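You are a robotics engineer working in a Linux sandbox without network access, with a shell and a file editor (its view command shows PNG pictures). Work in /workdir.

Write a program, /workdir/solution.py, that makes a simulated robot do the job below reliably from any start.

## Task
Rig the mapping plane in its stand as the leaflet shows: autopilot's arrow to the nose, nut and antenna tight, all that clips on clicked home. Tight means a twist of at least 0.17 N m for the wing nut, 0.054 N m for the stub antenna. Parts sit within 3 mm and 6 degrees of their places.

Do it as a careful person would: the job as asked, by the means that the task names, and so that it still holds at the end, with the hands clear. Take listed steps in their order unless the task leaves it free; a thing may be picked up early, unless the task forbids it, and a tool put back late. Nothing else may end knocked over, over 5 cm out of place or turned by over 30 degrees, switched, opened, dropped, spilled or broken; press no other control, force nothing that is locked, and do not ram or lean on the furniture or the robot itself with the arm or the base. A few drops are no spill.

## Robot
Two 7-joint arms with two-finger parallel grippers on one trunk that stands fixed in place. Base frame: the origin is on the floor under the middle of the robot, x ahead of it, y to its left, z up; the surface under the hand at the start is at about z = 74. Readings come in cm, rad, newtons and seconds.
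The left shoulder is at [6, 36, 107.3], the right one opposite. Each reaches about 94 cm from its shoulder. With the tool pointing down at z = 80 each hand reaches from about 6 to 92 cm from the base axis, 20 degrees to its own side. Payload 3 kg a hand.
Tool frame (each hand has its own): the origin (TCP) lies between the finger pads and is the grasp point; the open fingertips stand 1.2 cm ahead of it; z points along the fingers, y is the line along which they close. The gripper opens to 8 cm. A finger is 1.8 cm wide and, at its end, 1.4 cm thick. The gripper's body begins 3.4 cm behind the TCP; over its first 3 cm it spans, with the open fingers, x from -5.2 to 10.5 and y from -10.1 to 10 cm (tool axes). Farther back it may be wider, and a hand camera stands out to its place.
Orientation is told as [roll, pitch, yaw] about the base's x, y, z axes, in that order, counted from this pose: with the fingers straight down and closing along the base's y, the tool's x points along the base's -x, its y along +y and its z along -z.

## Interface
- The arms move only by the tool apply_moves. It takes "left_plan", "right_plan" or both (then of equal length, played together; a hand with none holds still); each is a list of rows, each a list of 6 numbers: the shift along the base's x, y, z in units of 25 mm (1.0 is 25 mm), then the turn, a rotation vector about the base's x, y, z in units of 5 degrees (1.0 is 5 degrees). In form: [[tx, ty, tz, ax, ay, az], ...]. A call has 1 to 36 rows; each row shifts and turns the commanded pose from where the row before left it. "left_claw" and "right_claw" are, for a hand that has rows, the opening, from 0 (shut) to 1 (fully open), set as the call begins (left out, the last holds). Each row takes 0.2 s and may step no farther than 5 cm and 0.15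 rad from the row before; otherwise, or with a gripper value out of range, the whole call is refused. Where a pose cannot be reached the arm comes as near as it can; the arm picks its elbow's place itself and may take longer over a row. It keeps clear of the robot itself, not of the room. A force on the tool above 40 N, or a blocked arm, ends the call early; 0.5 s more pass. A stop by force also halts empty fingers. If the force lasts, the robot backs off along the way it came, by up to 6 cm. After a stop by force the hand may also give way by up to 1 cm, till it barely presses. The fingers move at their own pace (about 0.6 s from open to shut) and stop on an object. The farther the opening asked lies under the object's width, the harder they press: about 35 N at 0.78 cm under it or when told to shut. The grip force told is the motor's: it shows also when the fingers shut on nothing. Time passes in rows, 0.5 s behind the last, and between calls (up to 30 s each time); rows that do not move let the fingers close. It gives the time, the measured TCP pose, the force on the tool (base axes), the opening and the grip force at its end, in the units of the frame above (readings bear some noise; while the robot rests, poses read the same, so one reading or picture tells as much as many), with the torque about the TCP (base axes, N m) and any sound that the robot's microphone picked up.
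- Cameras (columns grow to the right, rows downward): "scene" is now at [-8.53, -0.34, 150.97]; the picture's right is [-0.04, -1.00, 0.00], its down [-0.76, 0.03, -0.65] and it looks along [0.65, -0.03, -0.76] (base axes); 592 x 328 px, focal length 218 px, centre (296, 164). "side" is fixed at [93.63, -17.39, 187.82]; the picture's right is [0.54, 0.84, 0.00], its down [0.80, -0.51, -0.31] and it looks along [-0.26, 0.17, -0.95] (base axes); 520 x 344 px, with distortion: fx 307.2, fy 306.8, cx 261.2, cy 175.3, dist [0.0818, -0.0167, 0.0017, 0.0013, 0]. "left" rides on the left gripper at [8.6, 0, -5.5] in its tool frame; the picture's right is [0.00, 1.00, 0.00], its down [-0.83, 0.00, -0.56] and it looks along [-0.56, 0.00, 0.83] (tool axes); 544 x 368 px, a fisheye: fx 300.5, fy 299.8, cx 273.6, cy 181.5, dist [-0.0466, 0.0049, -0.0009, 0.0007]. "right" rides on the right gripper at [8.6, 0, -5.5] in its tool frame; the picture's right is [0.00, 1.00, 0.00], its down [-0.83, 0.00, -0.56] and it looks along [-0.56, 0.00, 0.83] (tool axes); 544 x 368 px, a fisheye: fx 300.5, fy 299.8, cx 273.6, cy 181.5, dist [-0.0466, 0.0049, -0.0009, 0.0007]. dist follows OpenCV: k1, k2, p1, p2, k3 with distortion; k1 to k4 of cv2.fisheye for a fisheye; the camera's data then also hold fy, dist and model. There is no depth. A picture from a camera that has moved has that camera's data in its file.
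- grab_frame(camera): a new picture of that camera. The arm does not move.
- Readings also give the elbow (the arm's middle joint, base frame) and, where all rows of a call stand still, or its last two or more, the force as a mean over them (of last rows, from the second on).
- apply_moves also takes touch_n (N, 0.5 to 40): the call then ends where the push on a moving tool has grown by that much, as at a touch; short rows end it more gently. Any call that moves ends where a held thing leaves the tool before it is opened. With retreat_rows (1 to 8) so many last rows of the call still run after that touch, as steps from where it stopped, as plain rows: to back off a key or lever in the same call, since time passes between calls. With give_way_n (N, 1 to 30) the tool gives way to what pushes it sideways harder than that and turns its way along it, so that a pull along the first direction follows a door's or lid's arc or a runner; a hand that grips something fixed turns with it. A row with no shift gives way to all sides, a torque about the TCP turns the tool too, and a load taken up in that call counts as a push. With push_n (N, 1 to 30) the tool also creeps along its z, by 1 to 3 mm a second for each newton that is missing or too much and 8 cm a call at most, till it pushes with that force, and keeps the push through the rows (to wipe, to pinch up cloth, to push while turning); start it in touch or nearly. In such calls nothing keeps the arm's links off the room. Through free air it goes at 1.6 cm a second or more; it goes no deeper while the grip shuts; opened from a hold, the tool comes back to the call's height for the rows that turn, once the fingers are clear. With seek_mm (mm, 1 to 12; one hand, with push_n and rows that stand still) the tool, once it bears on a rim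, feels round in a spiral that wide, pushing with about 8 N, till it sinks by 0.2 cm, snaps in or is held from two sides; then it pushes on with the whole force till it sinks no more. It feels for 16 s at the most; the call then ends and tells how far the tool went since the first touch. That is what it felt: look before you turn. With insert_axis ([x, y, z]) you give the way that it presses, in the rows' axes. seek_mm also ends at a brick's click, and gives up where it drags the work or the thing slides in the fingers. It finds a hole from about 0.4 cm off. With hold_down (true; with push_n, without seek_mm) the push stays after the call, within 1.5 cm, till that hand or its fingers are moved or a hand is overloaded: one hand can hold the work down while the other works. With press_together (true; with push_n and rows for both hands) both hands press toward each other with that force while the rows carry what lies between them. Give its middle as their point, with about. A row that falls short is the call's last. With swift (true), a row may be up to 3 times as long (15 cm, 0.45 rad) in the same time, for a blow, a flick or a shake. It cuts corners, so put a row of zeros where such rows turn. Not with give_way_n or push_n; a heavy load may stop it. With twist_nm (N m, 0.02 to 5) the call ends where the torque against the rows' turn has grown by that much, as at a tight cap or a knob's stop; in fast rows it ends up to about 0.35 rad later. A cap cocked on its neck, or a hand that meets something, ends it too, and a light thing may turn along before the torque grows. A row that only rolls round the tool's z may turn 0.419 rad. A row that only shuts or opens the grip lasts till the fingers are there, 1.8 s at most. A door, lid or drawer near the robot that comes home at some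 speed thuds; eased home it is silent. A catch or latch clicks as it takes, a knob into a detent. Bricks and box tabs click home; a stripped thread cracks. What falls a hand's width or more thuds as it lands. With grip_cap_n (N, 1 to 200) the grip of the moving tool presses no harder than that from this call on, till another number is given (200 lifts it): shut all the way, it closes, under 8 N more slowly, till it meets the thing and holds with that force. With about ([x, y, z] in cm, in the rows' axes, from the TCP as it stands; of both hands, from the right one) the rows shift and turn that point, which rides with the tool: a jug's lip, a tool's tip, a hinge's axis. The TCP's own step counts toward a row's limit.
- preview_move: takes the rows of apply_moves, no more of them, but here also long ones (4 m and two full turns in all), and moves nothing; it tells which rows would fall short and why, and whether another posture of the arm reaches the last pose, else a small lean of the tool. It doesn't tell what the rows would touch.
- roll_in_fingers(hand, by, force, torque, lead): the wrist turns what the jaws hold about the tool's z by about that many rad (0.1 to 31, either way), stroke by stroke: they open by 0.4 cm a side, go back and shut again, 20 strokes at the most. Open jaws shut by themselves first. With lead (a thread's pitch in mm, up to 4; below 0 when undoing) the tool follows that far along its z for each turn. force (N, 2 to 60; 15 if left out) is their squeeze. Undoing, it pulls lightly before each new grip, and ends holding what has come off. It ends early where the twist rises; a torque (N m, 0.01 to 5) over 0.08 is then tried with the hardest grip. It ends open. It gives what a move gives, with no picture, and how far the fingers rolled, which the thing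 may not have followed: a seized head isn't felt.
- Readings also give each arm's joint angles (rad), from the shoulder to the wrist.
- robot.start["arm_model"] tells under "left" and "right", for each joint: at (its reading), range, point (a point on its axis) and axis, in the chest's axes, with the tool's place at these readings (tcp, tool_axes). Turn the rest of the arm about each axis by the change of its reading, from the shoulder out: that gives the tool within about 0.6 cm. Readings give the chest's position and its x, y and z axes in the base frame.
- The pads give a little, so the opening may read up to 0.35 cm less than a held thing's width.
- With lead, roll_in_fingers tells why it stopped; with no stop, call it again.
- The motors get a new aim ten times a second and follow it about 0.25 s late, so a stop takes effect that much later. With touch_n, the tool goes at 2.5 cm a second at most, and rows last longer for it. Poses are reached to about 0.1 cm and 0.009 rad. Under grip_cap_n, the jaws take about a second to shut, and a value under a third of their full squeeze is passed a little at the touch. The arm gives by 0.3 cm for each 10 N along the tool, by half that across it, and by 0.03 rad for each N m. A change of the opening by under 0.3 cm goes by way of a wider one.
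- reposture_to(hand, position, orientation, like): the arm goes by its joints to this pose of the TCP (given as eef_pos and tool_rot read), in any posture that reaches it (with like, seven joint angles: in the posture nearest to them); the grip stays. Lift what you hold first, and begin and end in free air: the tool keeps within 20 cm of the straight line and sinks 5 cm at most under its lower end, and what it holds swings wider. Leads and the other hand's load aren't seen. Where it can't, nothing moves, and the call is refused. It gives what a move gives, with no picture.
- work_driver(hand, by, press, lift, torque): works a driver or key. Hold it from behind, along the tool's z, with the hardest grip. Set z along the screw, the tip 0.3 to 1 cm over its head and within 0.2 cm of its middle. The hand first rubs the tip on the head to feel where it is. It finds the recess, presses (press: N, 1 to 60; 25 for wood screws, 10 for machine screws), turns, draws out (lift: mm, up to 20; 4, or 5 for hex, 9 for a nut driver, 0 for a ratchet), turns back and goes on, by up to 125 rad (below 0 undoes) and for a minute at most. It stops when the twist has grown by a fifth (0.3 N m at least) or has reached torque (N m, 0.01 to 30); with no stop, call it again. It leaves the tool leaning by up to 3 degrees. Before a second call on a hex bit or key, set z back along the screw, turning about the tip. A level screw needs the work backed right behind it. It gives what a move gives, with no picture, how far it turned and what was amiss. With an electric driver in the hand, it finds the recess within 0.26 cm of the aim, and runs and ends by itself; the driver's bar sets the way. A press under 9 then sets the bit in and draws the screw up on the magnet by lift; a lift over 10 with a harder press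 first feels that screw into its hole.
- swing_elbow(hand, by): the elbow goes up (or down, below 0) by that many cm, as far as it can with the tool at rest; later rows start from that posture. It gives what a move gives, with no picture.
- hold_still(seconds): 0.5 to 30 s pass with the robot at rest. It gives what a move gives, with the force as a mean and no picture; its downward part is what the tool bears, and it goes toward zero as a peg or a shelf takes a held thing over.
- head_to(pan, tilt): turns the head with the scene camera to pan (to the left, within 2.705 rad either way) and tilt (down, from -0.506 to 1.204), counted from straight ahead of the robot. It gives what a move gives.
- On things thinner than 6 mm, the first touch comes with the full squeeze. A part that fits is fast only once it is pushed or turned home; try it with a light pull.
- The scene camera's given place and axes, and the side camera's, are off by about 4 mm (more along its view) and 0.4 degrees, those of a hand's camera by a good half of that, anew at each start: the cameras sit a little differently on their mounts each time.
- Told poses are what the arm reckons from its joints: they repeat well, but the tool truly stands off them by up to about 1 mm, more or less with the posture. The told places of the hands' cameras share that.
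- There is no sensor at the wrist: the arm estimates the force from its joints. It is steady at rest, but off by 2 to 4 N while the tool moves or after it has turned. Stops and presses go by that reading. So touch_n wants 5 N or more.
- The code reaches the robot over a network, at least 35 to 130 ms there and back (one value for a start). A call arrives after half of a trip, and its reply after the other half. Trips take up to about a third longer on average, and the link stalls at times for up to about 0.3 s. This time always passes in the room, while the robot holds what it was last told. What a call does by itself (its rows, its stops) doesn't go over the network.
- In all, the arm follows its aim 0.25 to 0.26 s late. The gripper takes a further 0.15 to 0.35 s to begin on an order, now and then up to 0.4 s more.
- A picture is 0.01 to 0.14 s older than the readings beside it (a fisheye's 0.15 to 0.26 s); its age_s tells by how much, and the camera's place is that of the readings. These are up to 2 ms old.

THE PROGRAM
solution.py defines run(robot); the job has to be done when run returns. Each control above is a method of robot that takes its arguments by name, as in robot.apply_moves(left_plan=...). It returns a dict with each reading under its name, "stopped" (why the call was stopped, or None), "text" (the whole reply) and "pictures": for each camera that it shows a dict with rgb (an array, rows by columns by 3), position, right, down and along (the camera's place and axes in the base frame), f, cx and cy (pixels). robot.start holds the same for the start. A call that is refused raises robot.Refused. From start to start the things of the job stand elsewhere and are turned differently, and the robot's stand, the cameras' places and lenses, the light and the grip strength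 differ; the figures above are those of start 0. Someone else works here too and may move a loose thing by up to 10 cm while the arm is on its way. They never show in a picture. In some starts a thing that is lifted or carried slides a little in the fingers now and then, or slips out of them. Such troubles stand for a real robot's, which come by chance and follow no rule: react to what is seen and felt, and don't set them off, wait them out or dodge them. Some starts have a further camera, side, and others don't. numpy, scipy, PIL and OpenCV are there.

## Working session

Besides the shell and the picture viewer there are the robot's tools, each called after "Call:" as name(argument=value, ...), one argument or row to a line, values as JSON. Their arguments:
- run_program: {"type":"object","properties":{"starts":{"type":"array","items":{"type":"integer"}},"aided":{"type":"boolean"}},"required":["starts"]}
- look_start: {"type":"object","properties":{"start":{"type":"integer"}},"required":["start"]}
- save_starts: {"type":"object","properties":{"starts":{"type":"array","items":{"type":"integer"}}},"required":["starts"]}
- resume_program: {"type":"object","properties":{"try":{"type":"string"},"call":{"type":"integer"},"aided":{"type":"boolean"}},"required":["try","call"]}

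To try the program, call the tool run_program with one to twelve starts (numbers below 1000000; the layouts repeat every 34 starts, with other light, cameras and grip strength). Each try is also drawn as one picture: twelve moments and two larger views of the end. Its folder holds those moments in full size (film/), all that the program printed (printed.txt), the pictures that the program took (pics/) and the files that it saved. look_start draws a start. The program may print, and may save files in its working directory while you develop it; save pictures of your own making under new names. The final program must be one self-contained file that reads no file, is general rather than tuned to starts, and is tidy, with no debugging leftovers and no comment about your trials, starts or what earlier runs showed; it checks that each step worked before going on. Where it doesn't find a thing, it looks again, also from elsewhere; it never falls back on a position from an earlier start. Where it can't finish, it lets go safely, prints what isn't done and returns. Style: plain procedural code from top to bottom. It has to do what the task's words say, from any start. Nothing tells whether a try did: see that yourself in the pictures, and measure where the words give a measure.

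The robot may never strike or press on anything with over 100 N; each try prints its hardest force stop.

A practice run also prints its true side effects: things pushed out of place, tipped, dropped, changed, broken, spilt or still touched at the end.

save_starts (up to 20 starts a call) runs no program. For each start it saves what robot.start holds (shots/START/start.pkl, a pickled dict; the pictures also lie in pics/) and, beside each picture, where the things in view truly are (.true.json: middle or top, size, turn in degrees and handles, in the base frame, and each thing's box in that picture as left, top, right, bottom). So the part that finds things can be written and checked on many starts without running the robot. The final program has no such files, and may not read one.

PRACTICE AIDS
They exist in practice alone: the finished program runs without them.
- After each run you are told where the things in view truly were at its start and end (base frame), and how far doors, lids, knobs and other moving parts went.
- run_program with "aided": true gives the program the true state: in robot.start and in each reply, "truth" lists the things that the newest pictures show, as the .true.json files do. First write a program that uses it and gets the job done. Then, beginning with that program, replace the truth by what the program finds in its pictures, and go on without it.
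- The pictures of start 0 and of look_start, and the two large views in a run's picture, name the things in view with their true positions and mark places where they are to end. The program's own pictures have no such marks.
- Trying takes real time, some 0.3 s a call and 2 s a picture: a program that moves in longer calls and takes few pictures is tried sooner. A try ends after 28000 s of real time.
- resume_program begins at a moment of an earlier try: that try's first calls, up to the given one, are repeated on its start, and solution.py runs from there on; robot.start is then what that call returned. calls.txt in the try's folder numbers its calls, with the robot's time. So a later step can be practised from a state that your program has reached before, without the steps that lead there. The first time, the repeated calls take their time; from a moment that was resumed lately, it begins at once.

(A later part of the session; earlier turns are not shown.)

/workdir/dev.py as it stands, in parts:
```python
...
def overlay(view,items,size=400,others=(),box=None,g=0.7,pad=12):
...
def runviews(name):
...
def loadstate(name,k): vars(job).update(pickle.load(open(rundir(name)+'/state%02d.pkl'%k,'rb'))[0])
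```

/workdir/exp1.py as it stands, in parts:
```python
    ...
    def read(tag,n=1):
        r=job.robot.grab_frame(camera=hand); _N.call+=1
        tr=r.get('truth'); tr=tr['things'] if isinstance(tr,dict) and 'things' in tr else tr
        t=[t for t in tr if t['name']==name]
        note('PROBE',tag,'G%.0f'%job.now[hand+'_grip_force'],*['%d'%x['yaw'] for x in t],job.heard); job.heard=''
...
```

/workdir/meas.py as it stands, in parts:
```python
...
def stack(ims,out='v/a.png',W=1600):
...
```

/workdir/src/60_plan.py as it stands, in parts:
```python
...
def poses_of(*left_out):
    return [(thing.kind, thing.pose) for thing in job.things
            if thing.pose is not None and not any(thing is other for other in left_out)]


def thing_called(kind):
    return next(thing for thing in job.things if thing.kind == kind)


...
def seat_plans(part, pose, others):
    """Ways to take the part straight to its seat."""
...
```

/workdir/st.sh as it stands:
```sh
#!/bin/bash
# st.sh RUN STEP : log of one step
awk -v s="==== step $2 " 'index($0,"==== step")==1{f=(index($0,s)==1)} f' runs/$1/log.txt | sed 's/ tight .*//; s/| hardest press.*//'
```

Call:
run_program(
  starts=[1,3,4,119,129,39,44,50,55,62,65,48],
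)

```text
start 1: the program ran to its end; ended at 1188 s after 609 calls; force stops 0; side effects: none; picture: runs/014_start1/film.png
truly, at the start (base frame, cm): plane battery middle [39.5, 27.8, 75.7], turned 30.0 degrees; mapping camera middle [52.4, 20.3, 75.7], turned -76.0 degrees; autopilot middle [44.2, 6.8, 75.6], turned 10.0 degrees; red-banded wing middle [61.4, -56.2, 76.3], turned -123.0 degrees; wing servo middle [69.4, 10.6, 75.4], turned 124.0 degrees; green-banded wing middle [79.6, 41.1, 76.1], turned -169.0 degrees; wing servo middle [49.5, 29.8, 75.4], turned -97.0 degrees; wing clamp middle [79.3, 11.5, 74.4], turned 171.0 degrees; tailplane middle [78.3, -30.8, 74.4], turned -86.0 degrees; bay hatch middle [69.1, 21.8, 75.6], turned 15.0 degrees; gps puck middle [48.6, 12.6, 74.7], turned -85.0 degrees; wing nut middle [69.8, 5.0, 74.7], turned 76.0 degrees; tail fin middle [61.1, -34.9, 78.1], turned -78.0 degrees; stub antenna middle [65.4, -14.3, 77.0], turned -149.0 degrees; motor pod middle [40.5, -16.3, 75.7], turned 54.0 degrees; motor pod middle [42.0, -35.3, 75.7], turned -86.0 degrees
truly, at the end (base frame, cm): plane battery middle [44.8, -4.9, 80.1], turned 90.0 degrees; mapping camera middle [49.6, -5.0, 80.1], turned 90.0 degrees; autopilot middle [53.2, -5.0, 80.0], turned -90.0 degrees; red-banded wing middle [60.4, -19.2, 83.7], turned -90.0 degrees; wing servo middle [44.0, 12.0, 75.4], turned 65.0 degrees; green-banded wing middle [60.5, 9.3, 83.7], turned -90.0 degrees; wing servo middle [47.8, 30.6, 75.4], turned -100.0 degrees; wing clamp middle [79.3, 11.5, 74.4], turned 171.0 degrees; tailplane middle [78.3, -30.8, 74.4], turned -86.0 degrees; bay hatch middle [48.5, -5.0, 81.9], turned -90.0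 degrees; gps puck middle [48.5, -5.0, 83.4], turned -80.0 degrees; wing nut middle [78.0, 24.1, 74.8], turned 78.0 degrees; tail fin middle [82.3, -49.9, 78.1], turned -168.0 degrees; stub antenna middle [76.0, -57.9, 77.0], turned -178.0 degrees; motor pod middle [40.5, -16.3, 75.7], turned 54.0 degrees; motor pod middle [42.0, -35.3, 75.7], turned -86.0 degrees
The plane is rigged.

start 3: the program ran to its end; ended at 783 s after 367 calls; force stops 0; side effects: none; picture: runs/014_start3/film.png
truly, at the start (base frame, cm): plane battery middle [45.0, 17.6, 75.7], turned -84.0 degrees; mapping camera middle [65.7, 23.2, 75.7], turned 92.0 degrees; autopilot middle [45.5, 23.0, 75.6], turned -93.0 degrees; red-banded wing middle [53.7, -53.2, 75.9], turned -58.0 degrees; wing servo middle [50.3, 10.3, 75.4], turned 62.0 degrees; green-banded wing middle [40.5, 46.3, 75.9], turned -169.0 degrees; wing servo middle [36.8, 18.5, 75.4], turned 8.0 degrees; wing clamp middle [73.3, 26.2, 74.4], turned 164.0 degrees; tailplane middle [74.9, -21.9, 74.4], turned -90.0 degrees; bay hatch middle [68.2, 46.2, 75.6], turned -100.0 degrees; gps puck middle [40.3, 29.0, 74.7], turned -60.0 degrees; wing nut middle [63.9, 28.2, 74.7], turned -7.0 degrees; tail fin middle [83.9, -29.5, 78.1], turned -58.0 degrees; stub antenna middle [58.0, -30.9, 77.0], turned 119.0 degrees; motor pod middle [32.2, -13.3, 75.7], turned 160.0 degrees; motor pod middle [45.5, -28.1, 75.7], turned 18.0 degrees
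truly, at the end (base frame, cm): plane battery middle [43.4, 20.8, 75.6], turned -82.0 degrees; mapping camera middle [65.7, 23.2, 75.7], turned 92.0 degrees; autopilot middle [36.3, 23.1, 75.6], turned -94.0 degrees; red-banded wing middle [55.5, -14.3, 83.7], turned -90.0 degrees; wing servo middle [47.2, 6.2, 75.4], turned 72.0 degrees; green-banded wing middle [55.6, 14.2, 83.7], turned -90.0 degrees; wing servo middle [36.8, 18.5, 75.4], turned 8.0 degrees; wing clamp middle [73.3, 26.2, 74.4], turned 164.0 degrees; tailplane middle [74.9, -21.9, 74.4], turned -90.0 degrees; bay hatch middle [68.2, 46.2, 75.6], turned -100.0 degrees; gps puck middle [40.3, 29.0, 74.7], turned -60.0 degrees; wing nut middle [63.9, 28.2, 74.7], turned -7.0 degrees; tail fin middle [83.9, -29.5, 78.1], turned -58.0 degrees; stub antenna middle [58.0, -30.9, 77.0], turned 119.0 degrees; motor pod middle [32.2, -13.3, 75.7], turned 160.0 degrees; motor pod middle [40.7, -27.9, 75.6], turned -10.0 degrees
The plane is rigged.

start 4: the program ran to its end; ended at 442 s after 207 calls; force stops 0; side effects: none; picture: runs/014_start4/film.png
truly, at the start (base frame, cm): plane battery middle [41.9, 16.4, 75.7], turned -50.0 degrees; mapping camera middle [38.6, 9.0, 75.7], turned -29.0 degrees; autopilot middle [45.6, 26.8, 75.6], turned -82.0 degrees; red-banded wing middle [61.1, -48.1, 75.5], turned 89.0 degrees; wing servo middle [39.9, 29.9, 75.4], turned 77.0 degrees; green-banded wing middle [44.6, 43.8, 76.7], turned -8.0 degrees; wing servo middle [38.4, 24.9, 75.4], turned 21.0 degrees; wing clamp middle [91.3, 31.8, 74.4], turned -96.0 degrees; tailplane middle [79.6, -38.3, 74.4], turned -57.0 degrees; bay hatch middle [78.2, 17.0, 75.6], turned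 -1.0 degrees; gps puck middle [49.2, 14.3, 74.7], turned -119.0 degrees; wing nut middle [68.4, 10.7, 74.7], turned 90.0 degrees; tail fin middle [52.2, -10.0, 78.1], turned 165.0 degrees; stub antenna middle [67.3, -7.3, 77.0], turned 149.0 degrees; motor pod middle [42.7, -11.3, 75.7], turned -94.0 degrees; motor pod middle [46.2, -29.6, 75.7], turned 41.0 degrees
truly, at the end (base frame, cm): plane battery middle [41.9, 16.4, 75.7], turned -50.0 degrees; mapping camera middle [38.6, 9.0, 75.7], turned -29.0 degrees; autopilot middle [45.6, 26.8, 75.6], turned -82.0 degrees; red-banded wing middle [60.4, -14.3, 83.7], turned -90.0 degrees; wing servo middle [39.9, 29.9, 75.4], turned 77.0 degrees; green-banded wing middle [60.5, 14.2, 83.7], turned -90.0 degrees; wing servo middle [38.4, 24.9, 75.4], turned 21.0 degrees; wing clamp middle [91.3, 31.8, 74.4], turned -96.0 degrees; tailplane middle [80.6, -38.5, 74.4], turned -67.0 degrees; bay hatch middle [79.8, 16.9, 75.6], turned -3.0 degrees; gps puck middle [49.2, 14.3, 74.7], turned -119.0 degrees; wing nut middle [67.6, 10.7, 74.8], turned 90.0 degrees; tail fin middle [52.2, -10.0, 78.1], turned 165.0 degrees; stub antenna middle [72.3, -7.1, 74.7], turned 80.0 degrees; motor pod middle [42.7, -11.3, 75.7], turned -94.0 degrees; motor pod middle [46.2, -29.6, 75.7], turned 41.0 degrees
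The plane is rigged.

start 119: the program ran to its end; ended at 1283 s after 589 calls; force stops 0; side effects: none; picture: runs/014_start119/film.png
truly, at the start (base frame, cm): plane battery middle [62.5, 21.0, 75.7], turned 141.0 degrees; mapping camera middle [71.3, 32.3, 75.7], turned 145.0 degrees; autopilot middle [76.7, 25.1, 75.6], turned -21.0 degrees; red-banded wing middle [76.2, -37.1, 76.7], turned -5.0 degrees; wing servo middle [75.2, 8.9, 75.4], turned 145.0 degrees; green-banded wing middle [87.5, 40.6, 75.1], turned 93.0 degrees; wing servo middle [57.7, 11.4, 75.4], turned -151.0 degrees; wing clamp middle [63.8, 29.7, 74.4], turned 8.0 degrees; tailplane middle [90.0, -18.4, 74.4], turned -96.0 degrees; bay hatch middle [85.0, 14.0, 75.6], turned 84.0 degrees; gps puck middle [53.0, 15.1, 74.7], turned -27.0 degrees; wing nut middle [87.6, 6.7, 74.7], turned -121.0 degrees; tail fin middle [78.4, -10.7, 78.1], turned 72.0 degrees; stub antenna middle [64.9, -51.1, 77.0], turned -11.0 degrees; motor pod middle [56.3, -12.4, 75.7], turned 13.0 degrees; motor pod middle [52.9, -26.6, 75.7], turned -121.0 degrees
truly, at the end (base frame, cm): plane battery middle [54.9, 0.0, 80.1], turned 90.0 degrees; mapping camera middle [59.7, 0.0, 80.1], turned 90.0 degrees; autopilot middle [63.3, 0.0, 80.0], turned -90.0 degrees; red-banded wing middle [70.5, -14.3, 83.7], turned -90.0 degrees; wing servo middle [70.0, 16.5, 85.3], turned 90.0 degrees; green-banded wing middle [70.6, 14.3, 83.7], turned -90.0 degrees; wing servo middle [69.9, -16.5, 85.3], turned 91.0 degrees; wing clamp middle [70.5, 0.0, 84.2], turned -90.0 degrees; tailplane middle [86.6, 0.0, 82.4], turned -90.0 degrees; bay hatch middle [58.5, 0.1, 81.9], turned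 90.0 degrees; gps puck middle [58.5, 0.1, 83.4], turned -61.0 degrees; wing nut middle [70.5, 0.0, 85.3], turned 38.0 degrees; tail fin middle [86.8, 0.0, 86.9], turned -90.0 degrees; stub antenna middle [78.3, 0.0, 85.8], turned -38.0 degrees; motor pod middle [68.2, -9.2, 85.6], turned -90.0 degrees; motor pod middle [68.2, 9.2, 85.6], turned -90.0 degrees
The plane is rigged.

start 129: the program ran to its end; ended at 1361 s after 627 calls; force stops 0; side effects: none; picture: runs/014_start129/film.png
truly, at the start (base frame, cm): plane battery middle [57.4, 17.2, 75.7], turned -3.0 degrees; mapping camera middle [53.8, 27.1, 75.7], turned -88.0 degrees; autopilot middle [63.3, 9.8, 75.6], turned 48.0 degrees; red-banded wing middle [81.6, -38.4, 76.4], turned -104.0 degrees; wing servo middle [71.3, 32.5, 75.4], turned -82.0 degrees; green-banded wing middle [70.1, 41.6, 76.7], turned -177.0 degrees; wing servo middle [92.0, 33.2, 75.4], turned -104.0 degrees; wing clamp middle [80.7, -8.9, 74.4], turned 77.0 degrees; tailplane middle [92.4, -38.2, 74.4], turned 125.0 degrees; bay hatch middle [85.6, 16.7, 75.6], turned -130.0 degrees; gps puck middle [48.6, 21.9, 74.7], turned 162.0 degrees; wing nut middle [77.9, 31.7, 74.8], turned -90.0 degrees; tail fin middle [52.9, -41.9, 78.1], turned -103.0 degrees; stub antenna middle [88.9, -16.6, 77.0], turned -179.0 degrees; motor pod middle [61.8, -16.2, 75.7], turned -155.0 degrees; motor pod middle [59.7, -29.9, 75.7], turned -93.0 degrees
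truly, at the end (base frame, cm): plane battery middle [54.8, 0.1, 80.1], turned -90.0 degrees; mapping camera middle [59.6, 0.1, 80.1], turned -90.0 degrees; autopilot middle [63.2, 0.0, 80.0], turned -90.0 degrees; red-banded wing middle [70.4, -14.2, 83.7], turned -90.0 degrees; wing servo middle [69.8, -16.5, 85.3], turned 89.0 degrees; green-banded wing middle [70.6, 14.2, 83.7], turned -90.0 degrees; wing servo middle [70.1, 16.4, 85.3], turned 90.0 degrees; wing clamp middle [70.5, 0.0, 84.2], turned 90.0 degrees; tailplane middle [86.5, -0.1, 82.4], turned -90.0 degrees; bay hatch middle [58.5, 0.0, 81.9], turned -90.0 degrees; gps puck middle [58.5, 0.0, 83.4], turned 155.0 degrees; wing nut middle [70.5, 0.0, 85.3], turned -143.0 degrees; tail fin middle [86.7, -0.1, 86.9], turned -91.0 degrees; stub antenna middle [78.3, 0.0, 85.8], turned 19.0 degrees; motor pod middle [68.2, 9.2, 85.6], turned -91.0 degrees; motor pod middle [68.1, -9.2, 85.6], turned -90.0 degrees
The plane is rigged.

start 39: the program ran to its end; ended at 1220 s after 563 calls; force stops 0; side effects: none; picture: runs/014_start39/film.png
truly, at the start (base frame, cm): plane battery middle [39.9, 30.3, 75.7], turned -53.0 degrees; mapping camera middle [34.0, 14.8, 75.7], turned -151.0 degrees; autopilot middle [36.4, 23.0, 75.6], turned 178.0 degrees; red-banded wing middle [45.1, -38.6, 76.0], turned -17.0 degrees; wing servo middle [54.9, 17.2, 75.4], turned 11.0 degrees; green-banded wing middle [42.2, 58.8, 76.0], turned -46.0 degrees; wing servo middle [55.0, 26.6, 75.4], turned -94.0 degrees; wing clamp middle [64.3, 17.2, 74.4], turned -146.0 degrees; tailplane middle [65.6, -29.8, 74.4], turned 81.0 degrees; bay hatch middle [64.8, 43.5, 75.6], turned -99.0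 degrees; gps puck middle [42.4, 16.3, 74.7], turned -137.0 degrees; wing nut middle [42.5, 40.1, 74.7], turned 26.0 degrees; tail fin middle [81.0, -19.0, 78.1], turned -152.0 degrees; stub antenna middle [61.3, -3.0, 77.0], turned 8.0 degrees; motor pod middle [30.1, -8.2, 75.7], turned -116.0 degrees; motor pod middle [45.1, -17.6, 75.7], turned 131.0 degrees
truly, at the end (base frame, cm): plane battery middle [34.8, 5.0, 80.1], turned -90.0 degrees; mapping camera middle [39.6, 5.0, 80.1], turned 90.0 degrees; autopilot middle [43.3, 5.0, 80.0], turned -90.0 degrees; red-banded wing middle [50.6, -9.2, 83.7], turned -90.0 degrees; wing servo middle [49.9, 21.5, 85.3], turned 90.0 degrees; green-banded wing middle [50.5, 19.3, 83.7], turned -90.0 degrees; wing servo middle [50.0, -11.4, 85.3], turned -90.0 degrees; wing clamp middle [50.6, 5.1, 84.2], turned -90.0 degrees; tailplane middle [66.6, 5.1, 82.4], turned -90.0 degrees; bay hatch middle [38.6, 5.1, 81.9], turned -90.0 degrees; gps puck middle [38.6, 5.1, 83.4], turned -175.0 degrees; wing nut middle [50.6, 5.1, 85.3], turned -70.0 degrees; tail fin middle [66.8, 5.1, 86.9], turned -90.0 degrees; stub antenna middle [58.4, 5.1, 85.8], turned 35.0 degrees; motor pod middle [48.2, 14.3, 85.6], turned -90.0 degrees; motor pod middle [48.2, -4.1, 85.6], turned -90.0 degrees
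The plane is rigged.

start 44: the program ran to its end; ended at 1063 s after 511 calls; force stops 0; side effects: none; picture: runs/014_start44/film.png
truly, at the start (base frame, cm): plane battery middle [42.8, 21.4, 75.7], turned 10.0 degrees; mapping camera middle [40.2, 30.2, 75.7], turned 63.0 degrees; autopilot middle [33.0, 35.2, 75.6], turned 15.0 degrees; red-banded wing middle [56.5, -40.3, 76.6], turned -6.0 degrees; wing servo middle [28.0, 21.3, 75.4], turned -46.0 degrees; green-banded wing middle [54.3, 54.3, 76.4], turned -165.0 degrees; wing servo middle [70.6, 35.4, 75.4], turned -174.0 degrees; wing clamp middle [58.3, 29.7, 74.4], turned 153.0 degrees; tailplane middle [75.7, -26.8, 74.4], turned -159.0 degrees; bay hatch middle [60.5, 17.3, 75.6], turned -92.0 degrees; gps puck middle [37.9, 12.2, 74.7], turned -126.0 degrees; wing nut middle [68.9, 26.8, 74.7], turned -31.0 degrees; tail fin middle [53.9, -26.5, 78.1], turned -159.0 degrees; stub antenna middle [63.7, -4.3, 77.0], turned -134.0 degrees; motor pod middle [41.8, -8.1, 75.7], turned 117.0 degrees; motor pod middle [41.4, -24.8, 75.7], turned -148.0 degrees
truly, at the end (base frame, cm): plane battery middle [34.9, 5.0, 80.1], turned 90.0 degrees; mapping camera middle [39.6, 4.9, 80.1], turned 90.0 degrees; autopilot middle [43.2, 4.9, 80.0], turned -90.0 degrees; red-banded wing middle [50.7, -9.3, 83.7], turned -89.0 degrees; wing servo middle [50.1, -11.6, 85.3], turned -90.0 degrees; green-banded wing middle [50.6, 19.2, 83.7], turned -90.0 degrees; wing servo middle [50.1, 21.5, 85.3], turned 90.0 degrees; wing clamp middle [50.6, 5.0, 84.2], turned 91.0 degrees; tailplane middle [66.6, 5.0, 82.4], turned -90.0 degrees; bay hatch middle [38.6, 5.0, 81.9], turned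 -90.0 degrees; gps puck middle [38.6, 5.0, 83.4], turned 140.0 degrees; wing nut middle [50.6, 5.0, 85.3], turned -72.0 degrees; tail fin middle [66.8, 5.0, 86.9], turned -90.0 degrees; stub antenna middle [58.4, 5.0, 85.8], turned -116.0 degrees; motor pod middle [48.3, 14.2, 85.6], turned -90.0 degrees; motor pod middle [48.3, -4.3, 85.6], turned -89.0 degrees
The plane is rigged.

start 50: the program ran to its end; ended at 1138 s after 533 calls; force stops 0; side effects: none; picture: runs/014_start50/film.png
truly, at the start (base frame, cm): plane battery middle [51.3, 8.6, 75.7], turned -77.0 degrees; mapping camera middle [58.3, 21.2, 75.7], turned -49.0 degrees; autopilot middle [70.7, 1.5, 75.6], turned -10.0 degrees; red-banded wing middle [57.4, -48.8, 75.9], turned 168.0 degrees; wing servo middle [52.8, 21.1, 75.4], turned -36.0 degrees; green-banded wing middle [61.8, 38.8, 76.4], turned -131.0 degrees; wing servo middle [60.1, 5.4, 75.4], turned 19.0 degrees; wing clamp middle [78.6, 2.7, 74.4], turned -97.0 degrees; tailplane middle [88.7, -32.5, 74.4], turned 161.0 degrees; bay hatch middle [75.1, 14.9, 75.6], turned -149.0 degrees; gps puck middle [45.4, 18.2, 74.7], turned 72.0 degrees; wing nut middle [85.1, 13.5, 74.8], turned -60.0 degrees; tail fin middle [83.1, -17.0, 78.1], turned 37.0 degrees; stub antenna middle [41.8, -27.6, 77.0], turned 32.0 degrees; motor pod middle [47.0, -16.6, 75.7], turned 95.0 degrees; motor pod middle [60.4, -25.1, 75.7], turned -2.0 degrees
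truly, at the end (base frame, cm): plane battery middle [49.8, -5.0, 80.1], turned -90.0 degrees; mapping camera middle [54.6, -5.0, 80.1], turned -90.0 degrees; autopilot middle [58.2, -5.0, 80.0], turned -91.0 degrees; red-banded wing middle [65.5, -19.2, 83.7], turned -90.0 degrees; wing servo middle [65.0, 11.5, 85.3], turned 90.0 degrees; green-banded wing middle [65.6, 9.3, 83.7], turned -90.0 degrees; wing servo middle [64.8, -21.5, 85.3], turned -90.0 degrees; wing clamp middle [65.6, -5.0, 84.2], turned -90.0 degrees; tailplane middle [81.5, -5.0, 82.4], turned -90.0 degrees; bay hatch middle [53.5, -5.0, 81.9], turned -90.0 degrees; gps puck middle [53.5, -5.0, 83.4], turned 67.0 degrees; wing nut middle [65.5, -5.0, 85.3], turned -104.0 degrees; tail fin middle [81.8, -5.0, 86.9], turned -90.0 degrees; stub antenna middle [73.3, -5.0, 85.8], turned 39.0 degrees; motor pod middle [63.2, 4.2, 85.6], turned -91.0 degrees; motor pod middle [63.2, -14.2, 85.6], turned -90.0 degrees
The plane is rigged.

start 55: the program ran to its end; ended at 1127 s after 537 calls; force stops 0; side effects: none; picture: runs/014_start55/film.png
truly, at the start (base frame, cm): plane battery middle [40.9, 6.7, 75.7], turned -49.0 degrees; mapping camera middle [55.2, 8.8, 75.7], turned -65.0 degrees; autopilot middle [45.6, 20.3, 75.6], turned -39.0 degrees; red-banded wing middle [52.8, -51.0, 75.5], turned 98.0 degrees; wing servo middle [57.9, 26.7, 75.4], turned 67.0 degrees; green-banded wing middle [46.3, 37.8, 76.4], turned 88.0 degrees; wing servo middle [56.0, 43.3, 75.4], turned 29.0 degrees; wing clamp middle [89.9, 24.9, 74.4], turned -6.0 degrees; tailplane middle [81.3, -25.3, 74.4], turned -91.0 degrees; bay hatch middle [70.8, 25.3, 75.6], turned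 -77.0 degrees; gps puck middle [77.7, 10.1, 74.7], turned -96.0 degrees; wing nut middle [70.1, 14.5, 74.8], turned -180.0 degrees; tail fin middle [69.4, -14.8, 78.1], turned -148.0 degrees; stub antenna middle [47.7, -27.2, 77.0], turned 120.0 degrees; motor pod middle [44.5, -17.4, 75.7], turned 161.0 degrees; motor pod middle [58.1, -24.9, 75.7], turned 95.0 degrees
truly, at the end (base frame, cm): plane battery middle [44.8, -5.0, 80.1], turned -90.0 degrees; mapping camera middle [49.6, -5.0, 80.1], turned -90.0 degrees; autopilot middle [53.2, -5.0, 80.0], turned -90.0 degrees; red-banded wing middle [60.6, -19.2, 83.7], turned -90.0 degrees; wing servo middle [60.0, -21.5, 85.3], turned 90.0 degrees; green-banded wing middle [60.6, 9.3, 83.7], turned -90.0 degrees; wing servo middle [60.1, 11.5, 85.3], turned -90.0 degrees; wing clamp middle [60.5, -4.9, 84.2], turned -90.0 degrees; tailplane middle [76.5, -5.0, 82.4], turned -90.0 degrees; bay hatch middle [48.5, -4.9, 81.9], turned -90.0 degrees; gps puck middle [48.5, -4.9, 83.4], turned -86.0 degrees; wing nut middle [60.5, -5.0, 85.3], turned 120.0 degrees; tail fin middle [76.8, -5.0, 86.9], turned -90.0 degrees; stub antenna middle [68.3, -5.0, 85.8], turned 134.0 degrees; motor pod middle [58.2, 4.2, 85.6], turned -90.0 degrees; motor pod middle [58.2, -14.1, 85.6], turned -90.0 degrees
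The plane is rigged.

start 62: the program ran to its end; ended at 1242 s after 577 calls; force stops 0; side effects: none; picture: runs/014_start62/film.png
truly, at the start (base frame, cm): plane battery middle [48.2, 14.5, 75.7], turned -21.0 degrees; mapping camera middle [58.6, 23.0, 75.7], turned 64.0 degrees; autopilot middle [42.4, 26.2, 75.6], turned -157.0 degrees; red-banded wing middle [67.7, -54.6, 76.2], turned -60.0 degrees; wing servo middle [69.8, 25.1, 75.4], turned -120.0 degrees; green-banded wing middle [61.2, 39.8, 76.7], turned 160.0 degrees; wing servo middle [54.4, 1.6, 75.4], turned -105.0 degrees; wing clamp middle [76.7, 10.9, 74.4], turned -73.0 degrees; tailplane middle [84.6, -22.0, 74.4], turned 94.0 degrees; bay hatch middle [86.5, 36.0, 75.6], turned -107.0 degrees; gps puck middle [55.3, 7.1, 74.7], turned 56.0 degrees; wing nut middle [77.1, 24.5, 74.7], turned 112.0 degrees; tail fin middle [76.7, -14.0, 78.1], turned 97.0 degrees; stub antenna middle [74.9, -28.1, 77.0], turned 89.0 degrees; motor pod middle [53.6, -18.7, 75.7], turned -71.0 degrees; motor pod middle [46.9, -32.6, 75.7], turned -82.0 degrees
truly, at the end (base frame, cm): plane battery middle [49.8, -5.1, 80.1], turned -90.0 degrees; mapping camera middle [54.6, -5.0, 80.1], turned -90.0 degrees; autopilot middle [58.2, -5.0, 80.0], turned -90.0 degrees; red-banded wing middle [65.8, -19.3, 83.7], turned -89.0 degrees; wing servo middle [64.9, 11.5, 85.3], turned -90.0 degrees; green-banded wing middle [65.5, 9.2, 83.7], turned -90.0 degrees; wing servo middle [65.2, -21.5, 85.3], turned -89.0 degrees; wing clamp middle [65.5, -5.0, 84.2], turned -89.0 degrees; tailplane middle [81.6, -5.0, 82.4], turned -90.0 degrees; bay hatch middle [53.6, -5.0, 81.9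], turned -90.0 degrees; gps puck middle [53.6, -5.0, 83.4], turned 65.0 degrees; wing nut middle [65.6, -5.0, 85.3], turned 61.0 degrees; tail fin middle [81.8, -5.0, 86.9], turned -90.0 degrees; stub antenna middle [73.4, -5.0, 85.8], turned 130.0 degrees; motor pod middle [63.2, 4.2, 85.6], turned -90.0 degrees; motor pod middle [63.3, -14.3, 85.6], turned -89.0 degrees
The plane is rigged.

start 65: the program ran to its end; ended at 531 s after 256 calls; force stops 0; side effects: none; picture: runs/014_start65/film.png
truly, at the start (base frame, cm): plane battery middle [33.9, 23.9, 75.7], turned -48.0 degrees; mapping camera middle [37.8, 14.0, 75.7], turned 134.0 degrees; autopilot middle [42.5, 21.6, 75.6], turned -154.0 degrees; red-banded wing middle [61.0, -36.1, 76.7], turned -4.0 degrees; wing servo middle [26.5, 26.0, 75.4], turned 120.0 degrees; green-banded wing middle [33.2, 48.2, 76.7], turned -140.0 degrees; wing servo middle [62.6, 17.2, 75.4], turned 96.0 degrees; wing clamp middle [61.4, 26.9, 74.4], turned 142.0 degrees; tailplane middle [64.2, -22.9, 74.4], turned -175.0 degrees; bay hatch middle [83.2, 30.3, 75.6], turned -73.0 degrees; gps puck middle [31.6, 37.1, 74.7], turned 59.0 degrees; wing nut middle [70.3, 19.8, 74.7], turned 126.0 degrees; tail fin middle [58.8, -5.0, 78.1], turned 95.0 degrees; stub antenna middle [35.8, -47.4, 77.0], turned 107.0 degrees; motor pod middle [35.3, -11.7, 75.7], turned -177.0 degrees; motor pod middle [33.0, -28.3, 75.7], turned 91.0 degrees
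truly, at the end (base frame, cm): plane battery middle [34.8, 4.9, 80.1], turned 90.0 degrees; mapping camera middle [37.8, 14.0, 75.7], turned 134.0 degrees; autopilot middle [42.5, 21.6, 75.6], turned -154.0 degrees; red-banded wing middle [61.0, -36.1, 76.7], turned -4.0 degrees; wing servo middle [26.5, 26.0, 75.4], turned 120.0 degrees; green-banded wing middle [33.2, 48.2, 76.7], turned -140.0 degrees; wing servo middle [62.6, 17.2, 75.4], turned 96.0 degrees; wing clamp middle [61.4, 26.9, 74.4], turned 142.0 degrees; tailplane middle [64.2, -22.9, 74.4], turned -175.0 degrees; bay hatch middle [83.2, 30.3, 75.6], turned -73.0 degrees; gps puck middle [31.6, 37.1, 74.7], turned 59.0 degrees; wing nut middle [70.3, 19.8, 74.7], turned 126.0 degrees; tail fin middle [58.8, -5.0, 78.1], turned 95.0 degrees; stub antenna middle [35.8, -47.4, 77.0], turned 107.0 degrees; motor pod middle [35.3, -11.7, 75.7], turned -177.0 degrees; motor pod middle [33.0, -28.3, 75.7], turned 91.0 degrees
Stopped: the camera is not where it was. Not done: camera, autopilot, hatch, gps, green wing, red wing, clamp, nut, servo, servo, pod, pod, winglet, winglet, tailplane, fin, antenna

start 48: the program ran to its end; ended at 1193 s after 584 calls; force stops 0; side effects: none; picture: runs/014_start48/film.png
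truly, at the start (base frame, cm): plane battery middle [49.5, -15.2, 75.7], turned -127.0 degrees; mapping camera middle [49.9, 18.4, 75.7], turned 91.0 degrees; autopilot middle [42.7, 5.0, 75.6], turned 103.0 degrees; red-banded wing middle [44.0, -48.0, 76.1], turned -7.0 degrees; wing servo middle [74.3, 4.5, 75.4], turned -134.0 degrees; green-banded wing middle [43.1, 35.8, 76.1], turned 34.0 degrees; wing servo middle [64.5, 26.7, 75.4], turned -29.0 degrees; wing clamp middle [86.0, 21.6, 74.4], turned -60.0 degrees; tailplane middle [74.1, -28.2, 74.4], turned -85.0 degrees; bay hatch middle [66.1, 15.1, 75.6], turned -177.0 degrees; gps puck middle [42.9, 13.4, 74.7], turned -17.0 degrees; wing nut middle [76.4, 9.1, 74.7], turned 1.0 degrees; tail fin middle [70.9, -14.0, 78.1], turned -83.0 degrees; stub antenna middle [65.4, -12.3, 77.0], turned 80.0 degrees; motor pod middle [50.1, -29.9, 75.7], turned -7.0 degrees; motor pod middle [35.1, -20.1, 75.7], turned 150.0 degrees
truly, at the end (base frame, cm): plane battery middle [39.8, -5.0, 80.1], turned -90.0 degrees; mapping camera middle [44.6, -5.0, 80.1], turned -90.0 degrees; autopilot middle [48.1, -5.0, 80.0], turned -90.0 degrees; red-banded wing middle [55.5, -19.2, 83.7], turned -90.0 degrees; wing servo middle [54.9, -21.5, 85.3], turned -89.0 degrees; green-banded wing middle [55.4, 9.3, 83.7], turned -90.0 degrees; wing servo middle [54.8, 11.5, 85.3], turned -90.0 degrees; wing clamp middle [55.5, -4.9, 84.2], turned -90.0 degrees; tailplane middle [71.4, -5.0, 82.4], turned -90.0 degrees; bay hatch middle [43.5, -4.9, 81.9], turned 90.0 degrees; gps puck middle [43.5, -4.9, 83.4], turned -57.0 degrees; wing nut middle [55.5, -5.0, 85.3], turned -79.0 degrees; tail fin middle [71.7, -5.0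, 86.9], turned -90.0 degrees; stub antenna middle [63.3, -5.0, 85.8], turned 73.0 degrees; motor pod middle [53.1, -14.2, 85.6], turned -90.0 degrees; motor pod middle [53.1, 4.2, 85.6], turned -89.0 degrees
The plane is rigged.
```

```bash
cd /workdir; python sm.py 014 900; ./st.sh 014_start65 1 | head -24 | cut -c1-200
```

```text
1 (1) 0:T[battery is not where it was] 0:ex(battery 1.05) 3:heard: thud 3:T[test drop] 3:ex(hatch 0.94) 3:ex(hatch 1.02) 3:slid(hatch) 3:ex(hatch 1.08) 3:heard: thud 3:T[test drop] 3:ex(hatch 1.09) 3:ex(hatch 1.08) 3:T[hatch slipped out] 3:ex(hatch 1.13) 3:slid(hatch) 5:heard: thud 5:T[test drop] 5:ex(green wing) 5:heard: thud 5:T[test drop] 5:ex(green wing) 5:T[servo is not where it was] 5:ex(servo 0.81) 6:slid(winglet) 6:heard: thud 6:T[test drop] 6:ex(red wing) 6:T[red wing slipped out] 6:ex(red wing) 6:heard: thud 6:T[test drop] 6:ex(red wing) cpu 86 real 1735
3 (3) 5:heard: thud 5:T[test drop] 5:ex(green wing) 5:slid(green wing) 5:ex(green wing) 5:heard: thud 5:T[test drop] 5:ex(green wing) 5:T[servo is not where it was] 5:ex(servo 0.73) 5:ex(green wing) 6:heard: thud 6:T[test drop] 6:ex(red wing) 6:T[fingers did not get around red wing] 6:ex(red wing) 6:slid(red wing) 6:ex(red wing) 6:heard: thud 6:T[test drop] 6:ex(red wing) 6:ex(red wing) cpu 84 real 1203
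4 (4) 5:heard: thud 5:T[test drop] 5:ex(green wing) 5:T[stopped in row 7 (left hand): held thing left tool] 5:ex(green wing) 6:heard: thud 6:T[test drop] 6:ex(red wing) 6:heard: thud 6:T[test drop] 6:ex(red wing) 6:T[winglet is not where it was] 6:ex(winglet 0.77) 6:ex(antenna 0.75) 6:seek cpu 34 real 812
39 (5) 2:T[autopilot is not where it was] 2:ex(autopilot 1.07) 3:slid(winglet) 3:ex(winglet 0.73) 3:slid(servo) 3:ex(servo 0.85) 7:slid(clamp) 16:slid(fin) 16:slid(fin) 16:seek cpu 46 real 2128
44 (10) 4:slid(gps) cpu 36 real 2031
48 (14) 0:T[battery has slid in fingers] 8:slid(nut) 8:seek 11:T[pod is not where it was] 11:ex(pod 0.78) cpu 41 real 2170
50 (16) 1:slid(camera) 2:slid(autopilot) 2:ex(autopilot 1.03) 2:slid(autopilot) 3:seek cpu 39 real 2061
55 (21) 13:seek cpu 49 real 2100
62 (28) 3:ex(servo 0.74) 5:slid(green wing) 7:T[clamp is not where it was] 7:ex(clamp 0.77) 7:T[stopped in row 8 (left hand): held thing left tool] 7:ex(clamp 0.77) 7:slid(clamp) cpu 44 real 2160
65 (31) 0:T[battery is not where it was] 0:ex(battery 0.98) 1:T[camera is not where it was] 1:ex(camera 1.09) 1:T[camera is not where it was] 1:ex(camera 1.10) 1:T[camera is not where it was] 1:ex(camera 1.10) 1:T[camera is not where it was] 1:ex(camera 1.10) 1:T[camera is not where it was] 1:ex(camera 1.09) 1:T[camera is not where it was] 1:ex(camera 1.11) 1:T[camera is not where it was] 1:ex(camera 1.08) 1:T[camera is not where it was] 1:ex(camera 1.07) 1:T[camera is not where it was] 1:ex(camera 1.10) 1:T[camera is not where it was] cpu 51 real 895
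119 (17) 3:ex(nut 0.95) 3:slid(servo) 3:ex(servo 0.80) 7:slid(clamp) 11:slid(pod) 15:seek cpu 92 real 2181
129 (27) 3:T[clamp is not where it was] 3:ex(clamp 0.71) 3:T[clamp is not where it was] 3:ex(clamp 0.64) 7:T[there is no way to get at clamp] 7:ex(clamp 0.68) 15:slid(tailplane) 15:seek cpu 144 real 2375
==== step 1 camera call 68 cpu 10 real 230
pick camera right cost 1.07 [0.00 0.00 2.95] w 3.00  tilt 41.00 to [56.00 -48.00 74.00] lean 0.15 0.00
  #69 117s r 12 claw=0.44 [37.61 14.27 89.58] F [-2.0 -0.7 -0.7] w 3.46 G0
  view 27
refit camera [-0.07 -0.16 0.03] [-0.07 -0.07 -1.20] 0.28 seen 1.00
TROUBLE the camera is not where it was
  #71 119s r 2 grip_cap_n=200 claw=0.51 [37.61 14.27 89.59] F [-1.8 -0.6 -0.9] w 4.06 G0
  #72 120s r 2 [37.60 14.21 91.61] F [-2.5 0.3 -2.1] w 4.06 G0
  #73 123s r 12 claw=1.0 [38.30 14.28 95.62] F [-1.3 -0.8 -0.6] w 7.96 G0
  view 28
  #75 130s r 31 claw=1.0 [39.01 18.37 93.70] F [-3.3 -0.3 1.6] w 7.96 G0
  view 29
  #77 133s r 12 claw=1.0 [39.31 9.54 93.70] F [-1.6 -0.1 -0.2] w 7.96 G0
  view 30
looked for camera 0 (0.76 0.17) [37.72 14.08 77.26]
  #79 140s r 23 claw=1.0 [40.26 14.35 86.28] F [-0.5 -0.7 -1.3] w 7.96 G0
  view 31
  #81 143s r 12 claw=1.0 [33.27 17.82 86.19] F [-1.6 -0.1 0.3] w 7.96 G0
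joints off [-0.55 0.08 0.56 -0.01 -0.43 0.05 0.28]
  #82 144s r reposture_to [33.28 17.85 86.02] F [-1.9 -1.3 -2.2] w 7.96 G0
  view 32
  #84 152s r 34 claw=1.0 [35.06 13.96 85.97] F [-2.5 -0.5 -0.3] w 7.96 G0
joints off [0.62 0.10 -0.62 -0.02 0.46 0.06 -0.30]
  #85 154s r reposture_to [35.22 13.84 86.00] F [-3.2 -1.8 -0.1] w 7.96 G0
```

```bash
cd /workdir && ./st.sh 014_start65 1 | grep -E "^(pick|refit|examined)" | head -16 | cut -c1-190; cat > t1.py <<'E'
from dev import *
name='014_start65'
loadstate(name,1); V=runviews(name)
p=thing_called('camera'); print(p.pose)
v=V[27]
stack([gam(v.image,.8),overlay(v,[('camera',p.pose)],368,pad=40)])
print([(round(q.cost,1),q.hand) for q in seat_plans(p,p.pose,poses_of(p))[:3]])
E
python t1.py
```

```text
pick camera right cost 1.07 [0.00 0.00 2.95] w 3.00  tilt 41.00 to [56.00 -48.00 74.00] lean 0.15 0.00
refit camera [-0.07 -0.16 0.03] [-0.07 -0.07 -1.20] 0.28 seen 1.00
examined camera 1.09 [37.74 14.10 75.69] up [0.01 -0.01 1.00] ((1.09 1) (1.08 1) (0.84 179) (0.83 179) (0.71 0) (0.70 0) (0.65 90) (0.65 90) (0.64 90) (0.63 90) (0.48 180) (0.48 180))
pick camera right cost 1.07 [0.00 0.00 2.95] w 3.00  tilt 41.00 to [56.00 -48.00 74.00] lean 0.76 0.00
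refit camera [0.00 -0.09 0.01] [-0.07 -0.07 -1.36] 0.25 seen 1.00
examined camera 1.10 [37.79 14.10 75.71] up [0.01 -0.00 1.00] ((1.10 1) (1.09 1) (0.85 179) (0.85 179) (0.65 0) (0.65 0) (0.64 90) (0.64 90) (0.63 90) (0.62 90) (0.43 180) (0.43 180))
pick camera right cost 1.07 [0.00 0.00 2.95] w 3.00  tilt 41.00 to [56.00 -48.00 74.00] lean 0.65 0.00
refit camera [-0.06 -0.06 0.01] [-0.05 -0.05 -1.16] 0.24 seen 1.00
examined camera 1.10 [37.76 14.11 75.63] up [0.01 -0.01 1.00] ((1.10 1) (1.10 1) (0.86 179) (0.85 179) (0.62 90) (0.62 90) (0.62 90) (0.62 0) (0.61 90) (0.61 0) (0.38 180) (0.38 180))
pick camera right cost 1.07 [0.00 0.00 2.95] w 3.00  tilt 41.00 to [56.00 -48.00 74.00] lean 0.69 0.00
refit camera [-0.05 -0.08 0.01] [-0.05 -0.06 -0.58] 0.27 seen 1.00
examined camera 1.10 [37.76 14.11 75.67] up [0.01 -0.00 1.00] ((1.10 1) (1.09 1) (0.86 179) (0.85 179) (0.71 0) (0.70 0) (0.65 90) (0.65 90) (0.65 90) (0.64 90) (0.48 180) (0.48 180))
pick camera right cost 1.07 [0.00 0.00 2.95] w 3.00  tilt 41.01 to [56.00 -48.00 74.00] lean 0.73 0.00
refit camera [-0.04 -0.05 0.00] [-0.04 -0.04 -1.10] 0.26 seen 1.00
examined camera 1.09 [37.75 14.06 75.61] up [0.01 -0.00 1.00] ((1.09 1) (1.09 1) (0.85 179) (0.84 179) (0.63 0) (0.63 0) (0.63 90) (0.63 90) (0.62 90) (0.62 90) (0.44 89) (0.44 91))
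pick camera right cost 1.07 [0.00 0.00 2.95] w 3.00  tilt 41.00 to [56.00 -48.00 74.00] lean 0.62 0.00
[[ 0.729 -0.685  0.    37.785]
 [ 0.685  0.729 -0.003 14.168]
 [ 0.002  0.002  1.    74.005]
 [ 0.     0.     0.     1.   ]]
[]
```

View /workdir/v/a.png

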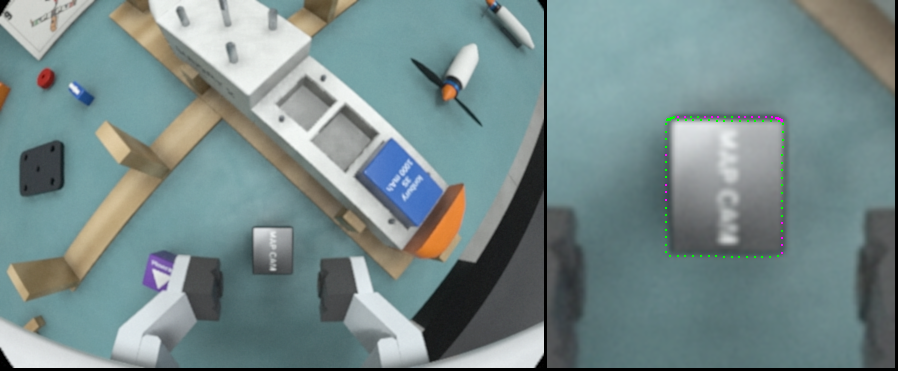

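```bash
cd /workdir && cat > t1.py <<'E'
import glob,re,collections,numpy as np
lo=[];gone=[]
for f in sorted(glob.glob('runs/01[1-4]*/log.txt')):
    L=open(f).read().split('\n')
    for i,l in enumerate(L):
        m=re.match(r'refit (.*?) \[.*\] (\S+) seen (\S+)',l)
        if m and m[1]!='fuselage':
            s=float(m[2])
            if f'the {m[1]} is not where' in L[i+1]: gone.append((m[1],s))
            elif s<0.5: lo.append((m[1],s,float(m[3])))
print(gone); print(lo)
E
python t1.py; grep -n "def likeness" -B28 -A22 src/30_edges.py | cut -d- -f2- 
```

```text
[('tailplane', 0.01), ('nut', 0.0), ('hatch', 0.0), ('winglet', 0.3), ('pod', 0.06), ('tailplane', 0.01), ('battery', 0.0), ('pod', 0.0), ('battery', 0.0), ('clamp', 0.14), ('clamp', 0.25), ('autopilot', 0.0), ('pod', 0.0), ('clamp', 0.0), ('battery', 0.0), ('camera', 0.28), ('camera', 0.25), ('camera', 0.24), ('camera', 0.27), ('camera', 0.26), ('camera', 0.29), ('camera', 0.25), ('camera', 0.16), ('camera', 0.26), ('camera', 0.26)]
[('winglet', 0.47, 1.0), ('winglet', 0.49, 1.0), ('hatch', 0.48, 0.81), ('hatch', 0.48, 1.0), ('hatch', 0.45, 1.0), ('hatch', 0.46, 1.0), ('hatch', 0.48, 1.0), ('hatch', 0.44, 1.0), ('hatch', 0.46, 1.0), ('hatch', 0.48, 1.0), ('hatch', 0.45, 1.0), ('clamp', 0.47, 1.0), ('clamp', 0.49, 1.0), ('servo', 0.47, 1.0), ('pod', 0.15, 1.0), ('winglet', 0.43, 1.0), ('winglet', 0.49, 1.0), ('winglet', 0.46, 1.0), ('tailplane', 0.3, 0.89), ('winglet', 0.47, 1.0), ('green wing', 0.08, 0.92), ('red wing', 0.47, 0.96), ('red wing', 0.41, 1.0), ('clamp', 0.44, 1.0), ('winglet', 0.49, 1.0), ('winglet', 0.49, 1.0), ('servo', 0.3, 1.0), ('winglet', 0.49, 1.0)]
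    [-3.8, -2.1, 3.7, -0.2, -1.7, 0.1, 0.7, 2.7, 0.2, 2.6],
    [-4.7, -0.3, 2.6, 2.1, 0.6, 0.5, -0.6, 6.0, 2.5, -1.9],
    [1.0, 2.8, -4.7, -12.5, -0.6, 0.3, -3.4, -5.9, 3.5, 1.4],
    [0.4, 2.1, -2.3, 12.7, 1.9, -0.6, -1.2, 1.7, 0.2, 2.9],
    [-3.4, -0.1, 2.5, 7.9, 1.9, 2.8, -2.2, 2.7, 8.0, 4.9],
    [0.1, 0.6, 5.0, 0.2, -3.5, -2.1, 1.4, -1.4, 2.2, -4.3]])


def table_colour(image):
    """The colour of the teal table in a picture, as the measure of its light and colour cast."""
    pixels = cv2.resize(image, None, fx=0.25, fy=0.25, interpolation=cv2.INTER_AREA).reshape(-1, 3) + 1.0
    red, green, blue = np.log(pixels).T
    teal = (green > 3.8) & (np.abs(blue - green - 0.03) < 0.22) & (np.abs(green - red - 0.42) < 0.23)
    return np.median(pixels[teal], 0) if teal.sum() > 200 else np.median(pixels, 0) * [0.6, 0.85, 0.85]


def colour_terms(rgb, table):
    red, green, blue = np.moveaxis(np.log((rgb + 10.0) / (table + 10.0)).astype(np.float32), -1, 0)
    axes = [np.ones_like(red), (red + green + blue) / 3, 2 * (red - green), 3 * (blue - green)]
    return np.stack([a * b for a, b in itertools.combinations_with_replacement(axes, 2)], -1)


def paint_odds(view, rgb):
    """How well each paint suits each colour, from 0 to 1 for the best."""
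    scores = colour_terms(rgb, view.table) @ PAINTS.T.astype(np.float32)
    return np.exp(scores - scores.max(-1, keepdims=True))


88:def likeness(view, rgb, paints):
    return np.take_along_axis(paint_odds(view, rgb), paints[..., None], -1)[..., 0]


# ---------------------------------------------------------------- fitting models to edges

def edge_cues(view, kind, pose, others, reach):
    """For each visible edge point of the model, the nearest steps of colour across it.

    Gives the points, how many pixels each moves across its edge per cm, and the
    offsets (px) and strengths of up to three steps within reach.
    """
    model = MODELS[kind]
    eye = carry(inverse(pose), view.pose[:3, 3])
    facing = np.einsum("nfi,ni->nf", model.edge_faces, eye - model.edge_points) > 0
    outline = facing[:, 0] != facing[:, 1]
    sharp = (model.edge_faces[:, 0] * model.edge_faces[:, 1]).sum(1) < 0.6
    index = np.flatnonzero(outline | (sharp & facing.all(1)))
    index = index[in_sight(view, carry(pose, model.edge_points[index]), others)]
    index = index[~hidden_by(model, SAME, model.edge_points[index], eye, -0.012)]
    if len(index) < 6:
        return None
    points = carry(pose, model.edge_points[index])
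```

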